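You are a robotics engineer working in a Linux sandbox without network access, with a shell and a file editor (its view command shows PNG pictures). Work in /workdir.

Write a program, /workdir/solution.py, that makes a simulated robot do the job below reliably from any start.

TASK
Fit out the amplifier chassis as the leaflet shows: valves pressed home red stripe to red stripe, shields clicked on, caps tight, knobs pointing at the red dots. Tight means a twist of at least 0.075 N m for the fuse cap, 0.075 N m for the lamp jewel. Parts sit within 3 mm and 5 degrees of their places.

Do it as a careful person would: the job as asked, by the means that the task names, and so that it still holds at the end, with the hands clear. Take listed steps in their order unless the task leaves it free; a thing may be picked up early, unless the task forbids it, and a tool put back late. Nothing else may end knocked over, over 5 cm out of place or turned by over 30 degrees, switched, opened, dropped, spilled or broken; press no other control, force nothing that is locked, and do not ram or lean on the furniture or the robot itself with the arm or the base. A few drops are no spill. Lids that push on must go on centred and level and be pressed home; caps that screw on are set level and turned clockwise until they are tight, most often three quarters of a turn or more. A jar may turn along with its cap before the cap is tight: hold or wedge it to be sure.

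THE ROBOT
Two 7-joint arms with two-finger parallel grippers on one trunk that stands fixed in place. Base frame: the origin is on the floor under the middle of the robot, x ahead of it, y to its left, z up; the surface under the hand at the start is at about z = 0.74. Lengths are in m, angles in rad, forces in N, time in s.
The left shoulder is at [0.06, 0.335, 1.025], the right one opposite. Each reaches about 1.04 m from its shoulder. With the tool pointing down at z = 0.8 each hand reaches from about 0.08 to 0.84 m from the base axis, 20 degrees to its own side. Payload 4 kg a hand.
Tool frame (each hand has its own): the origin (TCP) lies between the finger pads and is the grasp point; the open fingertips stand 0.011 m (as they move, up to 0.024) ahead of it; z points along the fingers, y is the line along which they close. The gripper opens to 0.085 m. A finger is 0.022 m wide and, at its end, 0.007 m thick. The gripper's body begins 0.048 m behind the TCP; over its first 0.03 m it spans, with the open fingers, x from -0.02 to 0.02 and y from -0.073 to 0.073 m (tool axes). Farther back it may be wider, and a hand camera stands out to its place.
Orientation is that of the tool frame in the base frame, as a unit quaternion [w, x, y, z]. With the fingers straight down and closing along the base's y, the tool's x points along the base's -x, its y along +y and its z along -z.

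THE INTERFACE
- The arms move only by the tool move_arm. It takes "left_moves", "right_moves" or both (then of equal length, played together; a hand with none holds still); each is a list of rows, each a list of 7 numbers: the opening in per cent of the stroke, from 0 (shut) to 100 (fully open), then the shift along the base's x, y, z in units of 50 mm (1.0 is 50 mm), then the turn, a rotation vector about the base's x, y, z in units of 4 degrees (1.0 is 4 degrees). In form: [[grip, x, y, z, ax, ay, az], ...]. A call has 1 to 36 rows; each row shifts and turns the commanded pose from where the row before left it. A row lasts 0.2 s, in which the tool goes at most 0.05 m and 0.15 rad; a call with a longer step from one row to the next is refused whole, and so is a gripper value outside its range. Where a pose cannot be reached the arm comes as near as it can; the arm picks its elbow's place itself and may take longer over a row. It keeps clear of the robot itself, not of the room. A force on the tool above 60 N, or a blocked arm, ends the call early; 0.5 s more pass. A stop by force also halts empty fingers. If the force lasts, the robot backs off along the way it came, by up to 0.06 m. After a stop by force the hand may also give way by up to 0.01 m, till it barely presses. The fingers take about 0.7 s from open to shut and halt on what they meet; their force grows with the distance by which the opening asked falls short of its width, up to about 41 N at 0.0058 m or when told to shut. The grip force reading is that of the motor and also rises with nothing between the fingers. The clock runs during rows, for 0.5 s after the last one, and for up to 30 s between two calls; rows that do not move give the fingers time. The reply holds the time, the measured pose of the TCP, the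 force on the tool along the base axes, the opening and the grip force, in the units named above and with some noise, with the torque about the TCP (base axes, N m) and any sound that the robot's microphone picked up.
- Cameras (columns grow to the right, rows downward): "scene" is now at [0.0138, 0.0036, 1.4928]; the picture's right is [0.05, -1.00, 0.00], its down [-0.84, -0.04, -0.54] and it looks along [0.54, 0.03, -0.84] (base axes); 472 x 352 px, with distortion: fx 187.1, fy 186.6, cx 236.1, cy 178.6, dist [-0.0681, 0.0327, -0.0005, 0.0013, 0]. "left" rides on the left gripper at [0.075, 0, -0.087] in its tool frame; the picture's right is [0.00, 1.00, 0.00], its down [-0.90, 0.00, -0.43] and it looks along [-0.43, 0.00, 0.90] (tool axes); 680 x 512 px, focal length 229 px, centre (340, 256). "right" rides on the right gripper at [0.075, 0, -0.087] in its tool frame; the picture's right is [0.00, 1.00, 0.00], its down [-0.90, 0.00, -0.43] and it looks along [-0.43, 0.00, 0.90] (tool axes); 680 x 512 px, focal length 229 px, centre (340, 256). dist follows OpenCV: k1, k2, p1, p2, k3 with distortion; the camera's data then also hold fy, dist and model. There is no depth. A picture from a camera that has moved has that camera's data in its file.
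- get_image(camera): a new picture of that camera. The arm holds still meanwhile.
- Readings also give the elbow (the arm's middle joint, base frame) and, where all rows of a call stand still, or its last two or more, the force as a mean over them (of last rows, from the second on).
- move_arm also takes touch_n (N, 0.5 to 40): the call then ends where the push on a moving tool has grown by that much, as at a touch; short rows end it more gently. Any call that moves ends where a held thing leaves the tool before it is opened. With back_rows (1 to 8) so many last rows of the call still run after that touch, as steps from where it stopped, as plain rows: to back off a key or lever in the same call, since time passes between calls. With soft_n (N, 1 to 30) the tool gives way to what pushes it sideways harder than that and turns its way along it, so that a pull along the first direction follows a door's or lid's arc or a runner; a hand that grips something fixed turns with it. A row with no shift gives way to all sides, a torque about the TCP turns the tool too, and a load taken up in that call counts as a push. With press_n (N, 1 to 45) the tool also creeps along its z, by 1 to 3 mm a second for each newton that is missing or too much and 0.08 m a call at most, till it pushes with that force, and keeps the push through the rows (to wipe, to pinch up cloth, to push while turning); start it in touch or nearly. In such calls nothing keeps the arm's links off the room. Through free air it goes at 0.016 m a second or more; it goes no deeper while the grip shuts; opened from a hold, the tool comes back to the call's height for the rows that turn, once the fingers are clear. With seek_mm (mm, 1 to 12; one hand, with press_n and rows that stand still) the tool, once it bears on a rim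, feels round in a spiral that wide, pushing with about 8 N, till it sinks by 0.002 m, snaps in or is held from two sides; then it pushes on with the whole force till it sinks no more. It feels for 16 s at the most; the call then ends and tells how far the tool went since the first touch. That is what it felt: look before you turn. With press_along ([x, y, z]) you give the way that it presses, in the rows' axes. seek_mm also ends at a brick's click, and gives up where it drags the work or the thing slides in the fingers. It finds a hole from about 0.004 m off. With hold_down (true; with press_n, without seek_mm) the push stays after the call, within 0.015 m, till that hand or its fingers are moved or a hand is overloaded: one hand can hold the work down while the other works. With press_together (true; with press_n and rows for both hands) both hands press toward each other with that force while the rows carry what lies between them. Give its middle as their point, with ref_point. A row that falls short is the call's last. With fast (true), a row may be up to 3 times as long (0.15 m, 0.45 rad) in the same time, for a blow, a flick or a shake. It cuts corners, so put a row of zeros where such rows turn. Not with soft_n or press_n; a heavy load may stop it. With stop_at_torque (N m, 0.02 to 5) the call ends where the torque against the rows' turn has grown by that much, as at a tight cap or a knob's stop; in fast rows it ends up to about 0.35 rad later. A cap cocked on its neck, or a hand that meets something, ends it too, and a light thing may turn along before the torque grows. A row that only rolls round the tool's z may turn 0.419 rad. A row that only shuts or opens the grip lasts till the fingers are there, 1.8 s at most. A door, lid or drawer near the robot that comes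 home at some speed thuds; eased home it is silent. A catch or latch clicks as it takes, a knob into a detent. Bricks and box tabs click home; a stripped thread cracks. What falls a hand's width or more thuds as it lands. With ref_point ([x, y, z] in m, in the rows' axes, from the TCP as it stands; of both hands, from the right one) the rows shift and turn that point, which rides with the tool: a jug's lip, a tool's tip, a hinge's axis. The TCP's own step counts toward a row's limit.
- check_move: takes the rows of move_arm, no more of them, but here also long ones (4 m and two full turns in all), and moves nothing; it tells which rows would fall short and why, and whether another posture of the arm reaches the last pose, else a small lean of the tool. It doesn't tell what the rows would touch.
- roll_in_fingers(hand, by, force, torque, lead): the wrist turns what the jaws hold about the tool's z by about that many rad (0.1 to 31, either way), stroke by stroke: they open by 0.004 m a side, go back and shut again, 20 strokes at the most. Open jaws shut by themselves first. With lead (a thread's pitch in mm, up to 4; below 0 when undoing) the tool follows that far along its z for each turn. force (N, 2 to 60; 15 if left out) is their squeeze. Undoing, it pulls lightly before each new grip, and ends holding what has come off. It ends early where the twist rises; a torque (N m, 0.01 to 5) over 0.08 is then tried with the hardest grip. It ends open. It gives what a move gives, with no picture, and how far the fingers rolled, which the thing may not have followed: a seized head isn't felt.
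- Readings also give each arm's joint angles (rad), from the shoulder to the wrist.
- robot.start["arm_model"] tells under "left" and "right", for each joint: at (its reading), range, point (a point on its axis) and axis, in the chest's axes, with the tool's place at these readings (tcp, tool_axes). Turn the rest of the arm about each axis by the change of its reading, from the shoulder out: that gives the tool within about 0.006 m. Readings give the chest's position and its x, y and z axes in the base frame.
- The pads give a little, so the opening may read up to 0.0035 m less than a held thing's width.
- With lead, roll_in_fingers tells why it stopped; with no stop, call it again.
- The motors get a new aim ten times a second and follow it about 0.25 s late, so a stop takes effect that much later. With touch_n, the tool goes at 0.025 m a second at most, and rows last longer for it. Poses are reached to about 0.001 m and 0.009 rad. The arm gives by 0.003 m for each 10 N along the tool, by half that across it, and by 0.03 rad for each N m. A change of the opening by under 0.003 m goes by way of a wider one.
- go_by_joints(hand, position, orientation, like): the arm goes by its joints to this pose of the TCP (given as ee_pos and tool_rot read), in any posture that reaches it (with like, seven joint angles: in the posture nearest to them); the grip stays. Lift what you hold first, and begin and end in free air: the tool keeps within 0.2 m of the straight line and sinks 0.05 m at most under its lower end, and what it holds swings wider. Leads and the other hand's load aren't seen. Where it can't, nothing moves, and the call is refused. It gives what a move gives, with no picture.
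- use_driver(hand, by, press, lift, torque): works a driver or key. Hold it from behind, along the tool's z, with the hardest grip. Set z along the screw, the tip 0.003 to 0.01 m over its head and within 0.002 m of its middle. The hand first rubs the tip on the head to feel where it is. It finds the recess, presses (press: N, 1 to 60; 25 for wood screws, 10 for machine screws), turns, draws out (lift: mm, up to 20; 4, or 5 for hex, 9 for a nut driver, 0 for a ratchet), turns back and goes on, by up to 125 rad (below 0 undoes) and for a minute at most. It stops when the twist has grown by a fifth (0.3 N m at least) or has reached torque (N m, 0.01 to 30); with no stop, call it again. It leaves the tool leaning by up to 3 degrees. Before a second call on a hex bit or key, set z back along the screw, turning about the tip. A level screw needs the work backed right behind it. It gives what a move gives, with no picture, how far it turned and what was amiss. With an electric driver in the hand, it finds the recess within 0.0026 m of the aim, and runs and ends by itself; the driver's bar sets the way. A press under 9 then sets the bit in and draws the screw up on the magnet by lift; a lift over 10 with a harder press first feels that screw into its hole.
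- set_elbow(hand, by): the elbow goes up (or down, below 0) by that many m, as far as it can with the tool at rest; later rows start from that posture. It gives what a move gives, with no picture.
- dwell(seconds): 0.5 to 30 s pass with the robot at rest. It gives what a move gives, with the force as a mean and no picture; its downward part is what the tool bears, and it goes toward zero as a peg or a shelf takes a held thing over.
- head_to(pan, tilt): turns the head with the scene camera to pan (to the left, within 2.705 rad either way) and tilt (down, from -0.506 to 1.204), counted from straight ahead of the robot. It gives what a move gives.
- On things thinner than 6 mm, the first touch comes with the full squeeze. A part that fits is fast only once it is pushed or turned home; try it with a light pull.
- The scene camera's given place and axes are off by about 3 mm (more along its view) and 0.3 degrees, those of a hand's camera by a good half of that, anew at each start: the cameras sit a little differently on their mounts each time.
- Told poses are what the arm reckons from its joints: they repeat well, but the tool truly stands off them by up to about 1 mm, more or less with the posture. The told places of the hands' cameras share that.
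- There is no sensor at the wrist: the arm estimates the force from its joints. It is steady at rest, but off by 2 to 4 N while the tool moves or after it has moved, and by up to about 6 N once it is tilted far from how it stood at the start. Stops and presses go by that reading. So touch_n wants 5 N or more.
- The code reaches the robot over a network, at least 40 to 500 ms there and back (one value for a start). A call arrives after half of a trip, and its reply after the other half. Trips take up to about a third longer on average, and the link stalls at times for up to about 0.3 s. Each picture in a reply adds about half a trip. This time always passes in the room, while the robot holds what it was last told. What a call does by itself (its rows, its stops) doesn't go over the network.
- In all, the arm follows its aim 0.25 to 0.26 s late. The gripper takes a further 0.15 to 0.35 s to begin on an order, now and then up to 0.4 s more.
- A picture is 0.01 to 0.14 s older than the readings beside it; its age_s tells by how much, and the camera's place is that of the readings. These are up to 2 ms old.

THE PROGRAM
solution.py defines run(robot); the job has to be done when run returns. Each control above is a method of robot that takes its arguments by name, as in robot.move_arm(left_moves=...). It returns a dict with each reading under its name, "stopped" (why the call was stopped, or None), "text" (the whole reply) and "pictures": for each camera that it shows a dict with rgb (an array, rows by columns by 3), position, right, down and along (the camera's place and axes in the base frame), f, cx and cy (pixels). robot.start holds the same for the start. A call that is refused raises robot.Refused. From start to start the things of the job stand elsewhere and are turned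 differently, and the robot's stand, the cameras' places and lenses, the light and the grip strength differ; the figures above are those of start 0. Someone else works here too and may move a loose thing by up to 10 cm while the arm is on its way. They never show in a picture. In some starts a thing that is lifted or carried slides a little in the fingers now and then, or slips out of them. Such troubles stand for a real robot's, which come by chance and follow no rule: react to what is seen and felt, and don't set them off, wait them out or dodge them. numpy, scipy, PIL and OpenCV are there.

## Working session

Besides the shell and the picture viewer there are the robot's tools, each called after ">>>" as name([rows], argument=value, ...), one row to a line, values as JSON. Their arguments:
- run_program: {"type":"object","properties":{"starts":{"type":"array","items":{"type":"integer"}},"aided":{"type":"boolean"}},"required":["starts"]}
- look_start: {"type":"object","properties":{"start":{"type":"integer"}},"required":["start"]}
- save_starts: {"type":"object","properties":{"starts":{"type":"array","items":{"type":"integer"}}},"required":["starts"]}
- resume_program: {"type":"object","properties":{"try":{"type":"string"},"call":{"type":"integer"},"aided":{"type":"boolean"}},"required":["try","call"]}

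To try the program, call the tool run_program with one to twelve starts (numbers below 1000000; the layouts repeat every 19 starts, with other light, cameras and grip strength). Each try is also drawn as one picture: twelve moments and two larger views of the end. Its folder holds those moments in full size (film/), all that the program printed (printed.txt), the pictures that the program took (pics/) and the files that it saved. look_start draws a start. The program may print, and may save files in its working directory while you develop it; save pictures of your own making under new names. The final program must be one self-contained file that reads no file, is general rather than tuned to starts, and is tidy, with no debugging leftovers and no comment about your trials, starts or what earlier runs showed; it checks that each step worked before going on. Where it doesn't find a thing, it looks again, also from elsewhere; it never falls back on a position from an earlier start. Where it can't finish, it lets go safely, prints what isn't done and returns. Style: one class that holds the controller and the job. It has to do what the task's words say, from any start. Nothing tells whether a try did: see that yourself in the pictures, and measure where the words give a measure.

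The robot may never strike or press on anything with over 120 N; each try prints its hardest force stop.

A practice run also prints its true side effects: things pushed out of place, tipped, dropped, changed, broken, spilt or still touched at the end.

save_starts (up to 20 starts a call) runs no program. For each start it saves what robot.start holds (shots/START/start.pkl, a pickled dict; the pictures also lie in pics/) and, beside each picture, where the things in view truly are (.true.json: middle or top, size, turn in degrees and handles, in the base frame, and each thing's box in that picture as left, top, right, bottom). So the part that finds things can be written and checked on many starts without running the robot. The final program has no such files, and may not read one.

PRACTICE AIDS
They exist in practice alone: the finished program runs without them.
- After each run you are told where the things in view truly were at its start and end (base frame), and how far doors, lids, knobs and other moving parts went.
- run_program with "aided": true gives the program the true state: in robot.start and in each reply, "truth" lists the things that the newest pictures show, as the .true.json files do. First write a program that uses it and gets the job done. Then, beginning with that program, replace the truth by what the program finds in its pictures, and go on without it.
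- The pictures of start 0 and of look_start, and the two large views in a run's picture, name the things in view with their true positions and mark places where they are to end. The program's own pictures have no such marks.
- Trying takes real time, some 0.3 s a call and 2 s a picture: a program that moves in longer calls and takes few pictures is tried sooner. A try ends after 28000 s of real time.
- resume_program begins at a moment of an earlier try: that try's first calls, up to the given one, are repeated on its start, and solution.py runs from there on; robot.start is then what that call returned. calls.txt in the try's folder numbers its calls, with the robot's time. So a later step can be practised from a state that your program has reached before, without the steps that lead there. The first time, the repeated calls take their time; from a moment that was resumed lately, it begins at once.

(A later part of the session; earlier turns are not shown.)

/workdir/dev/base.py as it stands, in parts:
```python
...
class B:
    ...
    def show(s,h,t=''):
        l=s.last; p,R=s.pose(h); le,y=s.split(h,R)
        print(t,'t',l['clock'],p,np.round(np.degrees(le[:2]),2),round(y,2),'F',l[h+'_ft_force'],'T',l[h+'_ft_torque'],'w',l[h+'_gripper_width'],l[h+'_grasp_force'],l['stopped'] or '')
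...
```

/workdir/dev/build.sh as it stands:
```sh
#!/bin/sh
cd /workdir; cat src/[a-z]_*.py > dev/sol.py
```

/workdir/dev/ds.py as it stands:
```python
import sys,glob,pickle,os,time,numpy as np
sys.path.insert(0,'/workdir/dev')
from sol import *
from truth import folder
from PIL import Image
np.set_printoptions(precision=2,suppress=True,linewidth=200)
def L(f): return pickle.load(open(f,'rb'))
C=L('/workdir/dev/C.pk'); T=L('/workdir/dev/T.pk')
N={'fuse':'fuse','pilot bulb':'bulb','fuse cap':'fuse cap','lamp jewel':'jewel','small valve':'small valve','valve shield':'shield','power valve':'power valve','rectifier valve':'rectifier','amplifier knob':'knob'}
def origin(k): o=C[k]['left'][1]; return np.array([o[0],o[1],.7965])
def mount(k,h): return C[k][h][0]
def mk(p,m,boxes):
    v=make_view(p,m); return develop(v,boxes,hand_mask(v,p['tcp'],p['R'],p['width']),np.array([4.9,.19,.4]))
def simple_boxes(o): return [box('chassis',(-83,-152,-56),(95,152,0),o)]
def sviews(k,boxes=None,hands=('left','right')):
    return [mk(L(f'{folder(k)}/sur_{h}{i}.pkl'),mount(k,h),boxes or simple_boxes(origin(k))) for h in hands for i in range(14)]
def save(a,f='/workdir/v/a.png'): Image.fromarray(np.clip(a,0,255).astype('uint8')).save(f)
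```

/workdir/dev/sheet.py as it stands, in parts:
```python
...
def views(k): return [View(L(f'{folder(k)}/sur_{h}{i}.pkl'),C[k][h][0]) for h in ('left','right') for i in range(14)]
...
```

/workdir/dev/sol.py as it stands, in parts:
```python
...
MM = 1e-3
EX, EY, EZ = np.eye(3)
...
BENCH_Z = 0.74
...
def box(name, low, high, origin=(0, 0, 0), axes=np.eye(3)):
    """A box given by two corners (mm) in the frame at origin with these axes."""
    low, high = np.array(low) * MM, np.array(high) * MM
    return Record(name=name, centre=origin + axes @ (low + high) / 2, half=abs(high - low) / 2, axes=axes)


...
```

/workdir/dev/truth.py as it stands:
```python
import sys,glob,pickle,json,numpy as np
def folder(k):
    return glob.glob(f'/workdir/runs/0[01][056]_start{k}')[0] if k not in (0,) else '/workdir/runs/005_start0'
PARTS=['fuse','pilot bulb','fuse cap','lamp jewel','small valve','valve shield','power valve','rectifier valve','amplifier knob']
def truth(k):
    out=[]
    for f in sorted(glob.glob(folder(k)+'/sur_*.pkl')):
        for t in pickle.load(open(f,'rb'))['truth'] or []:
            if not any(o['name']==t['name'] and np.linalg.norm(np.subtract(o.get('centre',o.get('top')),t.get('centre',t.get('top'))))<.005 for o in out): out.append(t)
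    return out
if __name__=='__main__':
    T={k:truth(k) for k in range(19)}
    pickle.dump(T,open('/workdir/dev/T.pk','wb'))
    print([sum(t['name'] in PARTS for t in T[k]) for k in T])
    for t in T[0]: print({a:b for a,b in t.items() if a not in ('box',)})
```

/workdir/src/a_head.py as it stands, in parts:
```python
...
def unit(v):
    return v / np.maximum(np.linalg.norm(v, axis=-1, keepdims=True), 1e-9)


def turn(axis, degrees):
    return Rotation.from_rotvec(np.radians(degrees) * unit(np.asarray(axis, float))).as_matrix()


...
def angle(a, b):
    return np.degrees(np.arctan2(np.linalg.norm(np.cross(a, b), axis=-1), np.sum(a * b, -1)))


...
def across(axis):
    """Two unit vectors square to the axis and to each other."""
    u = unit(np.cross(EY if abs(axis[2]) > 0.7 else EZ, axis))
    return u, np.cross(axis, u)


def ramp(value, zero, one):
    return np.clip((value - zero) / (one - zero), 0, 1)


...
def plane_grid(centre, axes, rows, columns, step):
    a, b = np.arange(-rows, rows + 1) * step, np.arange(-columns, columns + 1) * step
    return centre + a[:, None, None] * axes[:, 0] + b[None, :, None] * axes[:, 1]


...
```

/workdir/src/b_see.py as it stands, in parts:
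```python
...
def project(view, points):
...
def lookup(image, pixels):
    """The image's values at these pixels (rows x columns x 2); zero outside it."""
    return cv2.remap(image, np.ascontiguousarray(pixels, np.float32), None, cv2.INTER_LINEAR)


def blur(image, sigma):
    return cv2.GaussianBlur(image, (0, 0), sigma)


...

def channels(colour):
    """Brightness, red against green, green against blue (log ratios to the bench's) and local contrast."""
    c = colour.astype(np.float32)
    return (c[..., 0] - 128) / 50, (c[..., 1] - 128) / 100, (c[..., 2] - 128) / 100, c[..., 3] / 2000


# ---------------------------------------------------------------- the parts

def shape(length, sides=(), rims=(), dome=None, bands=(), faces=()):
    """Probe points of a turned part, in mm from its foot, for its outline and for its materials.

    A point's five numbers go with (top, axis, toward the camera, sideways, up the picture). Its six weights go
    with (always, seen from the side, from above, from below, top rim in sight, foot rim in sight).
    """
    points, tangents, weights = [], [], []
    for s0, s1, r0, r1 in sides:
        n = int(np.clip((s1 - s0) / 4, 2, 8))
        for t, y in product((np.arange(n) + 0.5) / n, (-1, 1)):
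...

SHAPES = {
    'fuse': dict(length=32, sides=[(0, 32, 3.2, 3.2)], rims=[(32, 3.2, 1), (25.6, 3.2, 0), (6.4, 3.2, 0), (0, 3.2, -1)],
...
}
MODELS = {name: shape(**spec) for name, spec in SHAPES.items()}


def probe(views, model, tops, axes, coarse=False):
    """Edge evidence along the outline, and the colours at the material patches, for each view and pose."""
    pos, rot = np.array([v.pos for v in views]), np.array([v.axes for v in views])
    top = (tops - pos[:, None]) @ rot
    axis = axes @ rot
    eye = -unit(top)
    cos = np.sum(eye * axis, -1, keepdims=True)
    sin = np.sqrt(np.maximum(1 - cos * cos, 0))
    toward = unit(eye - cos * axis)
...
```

```bash
cd /workdir; python3 - <<'E'
import re
s=open('src/b_see.py').read()
i=s.index("SHAPES = {"); j=s.index("MODELS = ")
s=s[:i]+'''# Ranges of brightness, red/green, green/blue and local contrast.
MATERIALS = {
    'mirror': ((-0.6, 0.9), (-0.2, -0.08), (-0.4, -0.2), (0.04, 1)),
    'plate': ((-0.9, -0.25), (-0.18, -0.08), (-0.32, -0.2), (0, 1)),
    'black': ((-3, -0.8), (-0.2, 0.06), (-0.36, 0.1), (0, 1)),
    'red': ((-1, 0), (0.5, 1.3), (-0.4, 0.1), (0, 1)),
    'brown': ((-1.3, -0.3), (0.18, 0.55), (-0.2, 0.12), (0, 1)),
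    'brass': ((-1, 0.3), (0.03, 0.35), (0.25, 1.3), (0, 1)),
    'white': ((0.1, 1), (-0.2, -0.1), (-0.42, -0.2), (0, 1)),
    'cream': ((0.15, 0.9), (-0.14, -0.08), (-0.19, -0.11), (0, 1)),
    'pale': ((-0.5, 0.9), (-0.18, -0.05), (-0.3, -0.08), (0, 1)),
    'grey': ((-0.5, 0.9), (-0.19, -0.11), (-0.35, -0.2), (0, 1)),
}
SHAPES = {
    'fuse': dict(length=32, sides=[(0, 32, 3.2, 3.2)], rims=[(32, 3.1, 1), (25.6, 3.2, 0), (6.4, 3.2, 0), (0, 3.1, -1)],
                 bands=[(7, 25, 3, 'grey')], faces=[(32, 1.3, 'white')]),
    'bulb': dict(length=27, sides=[(1, 12, 4.6, 4.6), (14, 23, 5.1, 5.1)], rims=[(13.5, 4.8, 0), (1, 4.4, -1)],
                 dome=(23, 4.8, 4.5, 'white'), bands=[(1, 11, 4.5, 'brass'), (14, 23, 5, 'pale')]),
    'fuse cap': dict(length=18, sides=[(1, 17, 8.8, 8.8)], rims=[(17.8, 8.2, 1), (0.8, 8.5, -1)],
                     bands=[(1, 17, 9, 'black')], faces=[(18, 5, 'black'), (0, 6, 'black')]),
    'jewel': dict(length=22, sides=[(0, 9, 10.3, 10.3), (11, 16, 8, 8)], rims=[(11, 7.8, 0), (0, 10, -1)],
                  dome=(15, 8.2, 7.5, 'red'), bands=[(11, 17, 8, 'red')]),
    'knob': dict(length=17, sides=[(3, 17, 10.1, 9)], rims=[(17, 9, 1), (0, 10.8, -1)],
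                 bands=[(2, 16, 9.5, 'pale')], faces=[(17, 5, 'cream'), (0, 7, 'cream')]),
    'shield': dict(length=67, sides=[(0, 64, 14, 14)], rims=[(66.6, 13.1, 1), (66.6, 5.6, 1), (0, 14, -1)],
                   bands=[(5, 62, 14, 'pale')], faces=[(67, 9.7, 'grey'), (67, 3, 'black')]),
    'small valve': dict(length=58, sides=[(11, 45, 10.8, 10.8), (22, 39, 6.5, 6.5)], rims=[(46, 10.3, 0), (11, 10.7, -1)],
                        dome=(46, 10.3, 9.5, 'mirror'), bands=[(22, 38, 6, 'plate')]),
    'power valve': dict(length=82, sides=[(14, 33, 15.6, 15.6), (34, 69, 14.6, 14.6)],
                        rims=[(69.5, 14.6, 0), (33, 14.5, 0), (14, 15.6, -1)],
                        dome=(70, 14.6, 13, 'mirror'), bands=[(15, 32, 15.5, 'black'), (46, 64, 9, 'plate')]),
    'rectifier': dict(length=96, sides=[(16, 33, 16, 16), (41, 84, 18.1, 18.1)],
                      rims=[(85.5, 17.9, 0), (40.4, 17.9, 0), (16, 15.7, -1)],
                      dome=(85.5, 17.9, 13, 'mirror'), bands=[(16, 32, 15.5, 'brown'), (50, 76, 11, 'plate')]),
}
# What draws the eye to each kind: material, size (mm) and depths under the top (mm) at which it may show.
CUES = {
    'fuse': [('white', 3, (0, 10, 16))],
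    'bulb': [('white', 4, (4,)), ('brass', 4, (21,))],
    'fuse cap': [('black', 8, (7,))],
    'jewel': [('red', 7, (6,))],
    'knob': [('cream', 8, (1, 8, 16))],
    'shield': [('black', 5, (0,)), ('grey', 12, (2, 18, 34, 50))],
    'small valve': [('mirror', 9, (9,)), ('plate', 8, (28,))],
    'power valve': [('mirror', 12, (9,)), ('black', 13, (58,))],
    'rectifier': [('mirror', 12, (9,)), ('brown', 13, (71,))],
}
'''+s[j:]
s=s[:s.index("def channels(colour)")]+'''def channels(colour):
    """Brightness, red against green, green against blue (log ratios to the bench's) and local contrast."""
    c = colour.astype(np.float32)
    return (c[..., 0] - 128) / 50, (c[..., 1] - 128) / 100, (c[..., 2] - 128) / 100, c[..., 3] / 2000


def likeness(colour, ranges):
    """How well the colours fit a material, from 0 to 1."""
    levels = channels(np.arange(256)[:, None].repeat(4, 1))
    fit = 1
    for k, (level, (low, high), soft) in enumerate(zip(levels, ranges, (0.2, 0.05, 0.06, 0.015))):
        fit = fit * np.exp(-((level - np.clip(level, low, high)) / soft) ** 2)[colour[..., k]]
    return fit


# ---------------------------------------------------------------- the parts
'''+s[s.index("# ---------------------------------------------------------------- the parts")+len("# ---------------------------------------------------------------- the parts\n"):]
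s=s[:s.index("def probe(")]+'''def rate(views, kind, tops, axes, coarse=False):
    """How well the outline, and how well the materials, of a part in these poses fit the views."""
    model = MODELS[kind]
    pos, rot = np.array([v.pos for v in views]), np.array([v.axes for v in views])
    top, axis = (tops - pos[:, None]) @ rot, axes @ rot
    eye = -unit(top)
    cos = np.sum(eye * axis, -1, keepdims=True)
    sin = np.sqrt(np.maximum(1 - cos * cos, 0))
    toward = unit(eye - cos * axis)
    upward = (sin * axis - cos * toward) * np.hypot(model.squash * sin, cos)
    basis = np.stack([top, axis, toward, np.cross(axis, toward), upward], 2).astype(np.float32)
    aspect = np.concatenate([np.ones_like(cos), sin, np.maximum(cos, 0), np.maximum(-cos, 0),
                             ramp(cos, -0.1, 0.1), ramp(-cos, -0.1, 0.1)], -1).astype(np.float32)

    def read(table, layer):
        p = table @ basis
        q = p[..., :2] / np.maximum(p[..., 2:], 1e-3)
        pixels = [np.float32(v.f) * k + np.float32(v.c) for v, k in zip(views, q)]
        depth = np.array([lookup(v.depth, k) for v, k in zip(views, pixels)])
        values = np.array([lookup(getattr(v, layer), k) for v, k in zip(views, pixels)])
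        return q, values, (depth > p[..., 2] * 1000 - 4) & (p[..., 2] > 0.03)

    q, e, seen = read(model.points, 'edges')
    e = e[..., 2 * coarse:2 * coarse + 2] - np.float32(128)
    t = model.tangents @ basis
    tx, ty = t[..., 0] - q[..., 0] * t[..., 2], t[..., 1] - q[..., 1] * t[..., 2]
    edge = (e[..., 0] * (ty * ty - tx * tx) - e[..., 1] * 2 * tx * ty) / (tx * tx + ty * ty + 1e-20) / 60
    weight = aspect @ model.weights.T
    weight /= weight.sum(-1, keepdims=True)
    outline = (edge * weight * seen).sum((0, 2)) / ((weight * seen).sum((0, 2)) + 0.3)
    total, amount = 0, 0.3
    for material, table, weight in model.patches:
        _, colour, seen = read(table, 'colour')
        weight = seen * np.maximum(aspect @ weight, 0)[..., None] / len(table)
        total = total + (likeness(colour, MATERIALS[material]) * weight).sum((0, 2))
        amount = amount + weight.sum((0, 2))
    return outline, total / amount


def body(kind):
    """Rings (depth under the top, radius) that span the part."""
    spec = SHAPES[kind]
    rings = [(s, r) for s0, s1, r0, r1 in spec['sides'] for s, r in ((s0, r0), (s1, r1))]
    rings += [(s, r) for s, r, _ in spec['rims']] + [(0, 4), (spec['length'], 2)]
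    return (np.array(rings) * [-1, 1] + [spec['length'], 0]) * MM


def lowest(kind, tops, axes):
    depth, radius = body(kind).T
    up = axes[..., 2:]
    return (tops[..., 2:] - depth * up - radius * np.sqrt(np.maximum(1 - up * up, 0))).min(-1)


def merit(views, kind, tops, axes, coarse=False):
    outline, material = rate(views, kind, tops, axes, coarse)
    sunk = np.maximum(BENCH_Z - 0.002 - lowest(kind, tops, axes), 0)
    return outline + 0.5 * material - 40 * sunk


def polish(views, part, free_axis=True, steps=(3, 1.5, 0.8, 0.4, 0.2)):
    """Move the part to where it fits the views best."""
    half = SHAPES[part.kind]['length'] * MM / 2
    middle, axis = part.top - half * part.axis, part.axis
    for step in steps:
        for _ in range(6):
            u, v = across(axis)
            moves = [(np.zeros(3), axis)] + [(s * step * MM * d, axis) for d in (u, v, axis) for s in (-1, 1)]
            if free_axis:
                lever = step * MM / 2 / max(half, 0.012)
                moves += [(s * lever * half * end * d, unit(axis + s * lever * d))
                          for d in (u, v) for s in (-1, 1) for end in (-1, 1)]
            middles, axes = middle + np.array([m[0] for m in moves]), np.array([m[1] for m in moves])
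            score = merit(views, part.kind, middles + half * axes, axes, coarse=step > 2)
            best = score.argmax()
            middle, axis = middles[best], axes[best]
            if best == 0:
                break
    return Record(kind=part.kind, top=middle + half * axis, axis=axis, score=score[best])


def best_views(views, point, count):
    """The nearest views that show the point."""
    shown = [v for v in views
             if lookup(v.depth, project(v, point[None, None]))[0, 0] * MM > (point - v.pos) @ v.axes[:, 2] - 0.01 > 0]
    return sorted(shown, key=lambda v: np.linalg.norm(v.pos - point))[:count]


def cue_points(views, cues, low, high, count):
    """For each (material, size): the places between low and high where the views agree on such a blob."""
    step = 0.003
    xs, ys, zs = (np.arange(a, b + step, step, dtype=np.float32) for a, b in zip(low, high))
    materials = sorted({m for m, _ in cues})
    total = np.zeros((len(zs), len(xs), len(ys), len(materials)), np.float32)
    amount = np.full(total.shape[:3], 0.7, np.float32)
    for v in views:
        maps = np.dstack([cv2.convertScaleAbs(blur(likeness(v.colour, MATERIALS[m]), 1), alpha=255) for m in materials])
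        rot, f, c = np.float32(v.axes), np.float32(v.f), np.float32(v.c)
        flat = xs[:, None, None] * rot[0] + ys[:, None] * rot[1] - np.float32(v.pos @ v.axes)
        for k, z in enumerate(zs):
            p = flat + z * rot[2]
            pixels = p[..., :2] / np.maximum(p[..., 2:], 1e-3) * f + c
            weight = (lookup(v.depth, pixels) > p[..., 2] * 1000 - 2) * ramp(p[..., 2], 0.45, 0.25) * (p[..., 2] > 0.04)
            total[k] += lookup(maps, pixels).reshape(total.shape[1:]) * weight[..., None]
            amount[k] += weight
    points = {}
    for material, size in cues:
        share, sigma = total[..., materials.index(material)] / amount / 255, size * MM / step
        blob = np.array([blur(s, 0.5 * sigma) - 0.8 * blur(s, 1.4 * sigma) for s in share])
        k, i, j = np.nonzero((blob > 0.08) & (blob == maximum_filter(blob, (5, 2 * int(sigma) + 1, 2 * int(sigma) + 1))))
        order = np.argsort(-blob[k, i, j])[:count]
        points[material, size] = np.column_stack([xs[i], ys[j], zs[k]])[order].astype(float)
    return points


DIRECTIONS = np.array([EZ, -EZ] + [turn(EZ, a) @ turn(EY, tilt) @ EZ
                                   for tilt, n in ((20, 8), (40, 14), (65, 20), (90, 24)) for a in np.arange(n) * 360 / n])


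def find_parts(views, kinds, low, high, count=12):
    """Every pose of these kinds that the views support between low and high, the best first."""
    cues = cue_points(views, {c[:2] for kind in kinds for c in CUES[kind]}, low, high, count)
    found = []
    for kind in kinds:
        guesses = []
        for material, size, depths in CUES[kind]:
            axes = np.tile(DIRECTIONS, (len(depths), 1))
            for point in cues[material, size]:
                near = best_views(views, point, 7)
                tops = point + axes * np.repeat(depths, len(DIRECTIONS))[:, None] * MM
                sunk = np.maximum(BENCH_Z - lowest(kind, tops, axes), 0)
                tops[:, 2] += sunk
                able = np.flatnonzero(sunk < 0.008)
                if len(near) < 2 or not len(able):
                    continue
                score = merit(near[:5], kind, tops[able], axes[able], coarse=True)
                for group in (abs(axes[able, 2]) > 0.99, abs(axes[able, 2]) < 0.99):
                    if group.any():
                        k = np.where(group, score, -9).argmax()
                        guesses.append((score[k], near, Record(kind=kind, top=tops[able[k]], axis=axes[able[k]])))
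        guesses.sort(key=lambda g: -g[0])
        for score, near, guess in guesses[:count]:
            if score > 0.35:
                upright = abs(guess.axis[2]) > 0.99
                part = polish(near, guess, not upright, (3, 1.5, 0.8))
                part.score += 0.04 * upright
                part.coarse = score
                found.append(part)
    return sorted(found, key=lambda p: -p.score)

'''
open('src/b_see.py','w').write(s)
E
dev/build.sh
cat > dev/t3.py <<'E'
from ds import *
def furniture(o,dy=0):
    lean=turn(EY,29)
    return [box('chassis',(-83,-152,-56),(95,152,0),o),box('transformer',(45,-135,0),(100,130,56),o),box('pedal',(8,365,-56),(150,900,0),o),
      box('leaflet',(0,-210,0),(150,210,300),o+[.13,dy,-.0565],lean),box('leaflet',(0,373,0),(150,900,300),o+[.2,0,-.0565],lean),box('leaflet',(0,-900,0),(150,-396,300),o+[.135,0,-.0565],lean)]
def mid(p): return p.top-p.axis*SHAPES[p.kind]['length']*MM/2
def run1(k):
    o=origin(k); B=furniture(o,.08*(k==10)); F=[]
    for h,g in (('left',1),('right',-1)):
        V=sviews(k,B,(h,)); ys=sorted((o[1]-g*.03,o[1]+g*.4))
        F+=find_parts(V,list(SHAPES),(o[0]-.22,ys[0],.743),(o[0]+.3,ys[1],.845),14)
    return F
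if __name__=='__main__':
    from multiprocessing import Pool
    ks=eval(sys.argv[1]); R=dict(zip(ks,Pool(2).map(run1,ks))); pickle.dump(R,open('/workdir/v/found.pk','wb'))
E
cat > dev/t3b.py <<'E'
from t3 import *
R=L('/workdir/v/found.pk'); S={}
for k,F in R.items():
    P=[t for t in T[k] if t['name'] in N]; o=origin(k)
    for t in P:
        m=[p for p in F if p.kind==N[t['name']] and np.linalg.norm(mid(p)-t['centre'])<.008]
        if not m: print(k,'MISS',t['name'],(t['centre']-o)*1000,t['tilt']); continue
        p=max(m,key=lambda p:p.score); e=(mid(p)-t['centre'])*1000; te=angle(p.axis,EZ)-t['tilt']
        S.setdefault(p.kind,[[],[]])[0].append([p.score,*e,te])
        if np.linalg.norm(e)>3.5 or abs(te)>6: print(k,'POOR',p.kind,e,round(te),t['tilt'],round(p.score,2))
        for q in F:
            if q.kind!=p.kind and q.score>p.score-.1 and np.linalg.norm(mid(q)-mid(p))<.025: print(k,'RIVAL',p.kind,round(p.score,2),q.kind,round(q.score,2))
    for p in F:
        if min(np.linalg.norm(mid(p)-t['centre'])-max(t['size'])/2 for t in P)>.008: S.setdefault(p.kind,[[],[]])[1].append((round(p.score,2),k,*np.round((mid(p)-o)*1000).astype(int).tolist(),round(angle(p.axis,EZ))))
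for n,(a,b) in S.items():
    a=np.array(a); print(n,len(a),'score',np.percentile(a[:,0],[0,10,50]),'err',a[:,1:].mean(0),a[:,1:].std(0)); print('     false',*[' '.join(map(str,x))+' |' for x in sorted(b,reverse=True)[:4]])
E
time python3 dev/t3.py "range(19)"; python3 dev/t3b.py
```

```text
0 POOR fuse [-3.13 -0.21  2.14] 9 0 1.32
0 POOR fuse cap [ 3.   -1.25  2.87] 69 0 0.77
0 POOR small valve [-0.95  1.14 -5.8 ] 0 0 1.0
0 MISS power valve [ 13.65 216.86  -9.5 ] 0
0 POOR rectifier [-0.95  6.3   1.18] 11 0 0.73
0 RIVAL rectifier 0.73 shield 0.77
0 RIVAL rectifier 0.73 power valve 0.67
0 RIVAL rectifier 0.73 fuse 0.64
1 POOR fuse [-0.04  0.08  4.5 ] 0 0 1.27
1 POOR bulb [ 0.06 -1.22  4.5 ] 0 0 1.41
1 POOR fuse cap [-0.74 -1.42  1.5 ] 180 0 1.64
1 MISS small valve [-97.26 156.92 -46.5 ] 90
1 POOR power valve [ 0.26 -1.42  5.3 ] 0 0 1.25
1 MISS power valve [ 66.74 203.92  -9.5 ] 0
1 POOR rectifier [ 0.06 -0.92  3.7 ] 0 0 0.98
2 POOR fuse [-2.04 -0.76  3.65] 9 0 1.34
2 POOR bulb [ 0.17 -0.52  4.27] -15 88 1.51
2 POOR fuse cap [-0.72 -0.22  0.7 ] 180 0 1.53
2 MISS small valve [-31.58 214.52 -14.5 ] 0
2 MISS power valve [ 84.42 214.52  -9.5 ] 0
2 POOR rectifier [ 2.35 -0.77  2.86] -6 91 1.01
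3 POOR fuse [-2.08 -0.62 -0.36] 10 0 1.36
3 POOR bulb [-0.13 -0.21  0.65] -12 88 1.27
3 POOR small valve [ 0.52  1.03 -5.8 ] 0 0 1.07
3 POOR shield [-0.28  0.23  4.8 ] 0 0 1.48
3 POOR shield [0.82 0.53 4.7 ] 0 0 1.37
3 POOR shield [1.02 0.23 4.  ] 0 0 1.4
3 MISS power valve [ 48.98 207.47  -9.5 ] 0
3 RIVAL rectifier 0.86 small valve 0.9
3 POOR knob [-0.12  0.59  4.48] 0 0 1.59
3 POOR knob [0.82 0.53 4.8 ] 0 0 1.51
3 POOR knob [-0.72  0.48  5.09] 3 0 1.56
4 POOR fuse cap [ 0.13 -0.59  0.  ] 180 0 1.57
4 POOR small valve [ 0.33 -1.09 -3.5 ] 0 0 1.01
4 POOR small valve [-0.87 -1.49 -5.6 ] 0 0 0.97
5 POOR fuse [-0.2  -0.69  1.19] 7 0 1.35
5 POOR rectifier [-3.4   0.58  5.78] 0 91 1.02
6 POOR fuse [-1.34 -3.22  2.16] 13 0 1.21
6 POOR fuse cap [ 0.97  0.02 -0.8 ] 180 0 1.45
6 POOR jewel [ 0.08 -1.49  0.83] 21 0 1.36
6 POOR small valve [ 1.27 -1.78 -3.5 ] 0 0 1.01
6 POOR small valve [ 1.57 -0.78 -4.3 ] 0 0 0.99
6 MISS power valve [ 60.23 199.78  -9.5 ] 0
7 POOR bulb [0.64 0.16 1.27] -17 88 1.14
7 POOR jewel [ 1.5  -0.3   2.02] 31 0 1.4
7 POOR small valve [-0.07  3.05 -1.03] 7 0 0.89
7 POOR power valve [0.79 0.86 3.61] 3 0 1.19
7 POOR power valve [1.22 1.2  3.5 ] 0 0 1.13
7 RIVAL rectifier 0.93 shield 0.85
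8 POOR fuse [-3.4  -0.59  1.99] 9 0 1.14
8 POOR fuse cap [-0.5 -0.1  0. ] 180 0 1.46
8 MISS small valve [ 27.  215.1 -14.5] 0
8 POOR small valve [ 0.56 -2.16  5.35] -29 90 0.75
8 RIVAL small valve 0.75 shield 0.65
8 POOR small valve [-5.07  2.73  3.05] 19 0 0.78
8 MISS power valve [ 85.  215.1  -9.5] 0
9 POOR fuse [-2.75  0.26  1.39] 8 0 1.27
9 MISS power valve [179.76 276.52 -15.5 ] 0
10 POOR fuse cap [ 0.6  -0.38  0.  ] 180 0 1.56
10 MISS small valve [ 25.9  214.88 -14.5 ] 0
10 POOR knob [-1.4  -0.01  1.67] 9 0 1.5
11 POOR fuse [-2.98 -0.3   1.38] 8 0 1.3
11 MISS small valve [-24.94 228.13 -14.5 ] 0
11 POOR small valve [ 1.68 -0.07  2.14] -11 69 0.93
11 MISS rectifier valve [-20.94 279.13  -2.5 ] 0
12 POOR fuse [ 0.94 -3.2   2.09] 12 0 1.28
12 MISS power valve [189.64 284.77 -15.5 ] 0
12 MISS power valve [ 85.64 213.77  -9.5 ] 0
13 POOR fuse cap [ 0.44  1.36 -0.8 ] 180 0 1.43
13 POOR small valve [-2.14  1.61  6.49] -23 90 0.91
13 MISS power valve [ 40.06 214.64  -9.5 ] 0
13 MISS rectifier valve [-18.94 265.64  -2.5 ] 0
13 POOR bulb [0.58 0.61 2.44] -16 88 1.53
14 POOR fuse [-2.69 -0.86  0.7 ] 11 0 1.32
14 POOR fuse cap [0.08 0.16 0.8 ] 180 0 1.63
14 MISS small valve [-31.58 214.14 -14.5 ] 0
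15 POOR fuse [-1.94 -0.5   1.18] 10 0 1.34
15 POOR jewel [-0.72 -0.31  0.98] 9 0 1.34
15 POOR small valve [-1.89  1.54  1.3 ] 10 0 0.93
15 MISS power valve [ 67.46 212.36  -9.5 ] 0
16 POOR jewel [-1.21  0.3   0.72] 15 0 1.27
16 POOR small valve [ 0.6   1.76 -3.5 ] 0 0 1.06
17 POOR fuse [-2.92  0.99  0.82] 12 0 1.32
17 POOR fuse cap [ 0.65  0.43 -1.07] 85 0 0.85
17 POOR small valve [-2.73  3.28  0.28] 14 0 0.87
17 MISS small valve [-65.5 170.6 -20.5] 26
17 POOR power valve [-1.   1.9  3. ] 0 0 1.28
17 MISS power valve [ 84.5 212.6  -9.5] 0
18 POOR fuse cap [-1.48  0.02  0.8 ] 180 0 1.43
18 MISS small valve [ 24.98 221.18 -14.5 ] 0
18 MISS small valve [-33.02 218.18 -14.5 ] 0
18 MISS power valve [ 82.98 223.18  -9.5 ] 0
18 MISS rectifier valve [ 21.98 273.18  -2.5 ] 0
fuse 19 score [1.14 1.2  1.3 ] err [-1.23 -0.53  1.7   6.49] [1.6  1.13 1.02 4.79]
     false 1.36 10 149 287 -35 28 | 1.31 3 277 373 -54 92 | 1.31 3 277 373 -55 91 | 1.3 2 275 373 -49 88 |
bulb 19 score [1.14 1.28 1.37] err [-0.07 -0.2   1.72 -3.15] [0.65 0.67 1.2  6.18]
     false 1.63 0 158 -147 -22 42 | 1.53 15 158 -133 -22 36 | 1.53 13 165 -130 -18 46 | 1.48 4 160 -137 -17 57 |
fuse cap 19 score [0.77 1.28 1.48] err [ 0.17  0.05  0.18 93.55] [ 0.94  0.75  1.2  85.  ]
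     false 1.66 1 38 -350 -53 180 | 1.66 1 -74 -350 -54 0 | 1.62 3 -72 -351 -50 10 | 1.61 1 -74 -350 -54 1 |
jewel 19 score [1.27 1.34 1.41] err [-0.18 -0.25  1.16  3.98] [0.73 0.67 1.03 8.51]
     false 0.78 0 145 -127 -43 52 | 0.77 4 149 -123 -40 47 | 0.75 14 151 -127 -36 49 | 0.74 8 143 -128 -46 51 |
small valve 48 score [0.75 0.9  1.05] err [ 0.    0.28 -0.36 -0.29] [1.23 1.26 2.55 6.72]
     false 1.24 3 1 116 -3 40 | 1.2 11 5 118 -3 35 | 1.2 11 2 78 -9 0 | 1.2 10 2 116 -4 33 |
shield 57 score [1.28 1.35 1.44] err [-0.01 -0.    0.92  0.  ] [0.61 0.56 1.06 0.  ]
     false 1.28 0 142 -176 -43 93 | 1.25 1 145 177 -38 95 | 1.22 6 145 176 -41 95 | 1.21 12 143 173 -43 93 |
power valve 25 score [0.92 1.06 1.24] err [0.37 0.02 1.85 0.38] [1.12 0.84 1.35 1.22]
     false 1.37 9 17 40 -20 36 | 1.35 9 0 -67 -16 0 | 1.35 0 5 -111 -18 23 | 1.34 10 14 38 -21 33 |
rectifier 16 score [0.73 0.86 0.96] err [0.26 0.3  1.16 0.66] [1.28 1.88 1.93 3.52]
     false 1.32 14 26 -122 -22 44 | 1.3 5 23 -112 -21 44 | 1.29 8 25 -111 -22 45 | 1.26 5 22 -54 -22 45 |
knob 66 score [1.34 1.43 1.54] err [-0.41 -0.15  0.92  1.58] [0.75 0.61 1.06 2.2 ]
     false 1.64 17 -105 -272 -48 0 | 1.64 17 -106 -273 -47 6 | 1.58 6 -96 -229 -48 4 | 1.58 4 -173 -264 -48 0 |
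real	1m23.966s
user	2m38.132s
sys	0m0.871s
```

```bash
cd /workdir; cat > dev/t4.py <<'E'
from t3 import *
out=[]
for k in (15,12):
    o=origin(k); V=sviews(k,furniture(o)); row=[]
    for z,c,ny in ((.76,(-.02,.25),70),(.7965,(0,0),170),(.85,(.03,0),170)):
        X=plane_grid(np.array([o[0]+c[0],o[1]+c[1],z]),-np.eye(3),int(130/.7),int(ny/.7),.0007); S=[]
        for v in V:
            u=project(v,X); ok=lookup(v.depth,u)>100; s=lookup(v.rgb,u).astype(float); s[~ok]=np.nan; S.append(s)
        im=np.nan_to_num(np.nanmedian(S,0))
        for x in np.arange(-100,101,50): i=int(im.shape[0]/2-x/.7); im[i,::4]=(0,255,255)
        for y in np.arange(-150,151,50):
            i=int(im.shape[1]/2-y/.7)
            if 0<=i<im.shape[1]: im[::4,i]=(0,255,255)
        row.append(im)
    out.append(np.hstack(row))
save(cv2.resize(np.vstack(out),None,fx=1.3,fy=1.3))
E
python3 dev/t4.py 2>/dev/null
```

```text
(no output)
```

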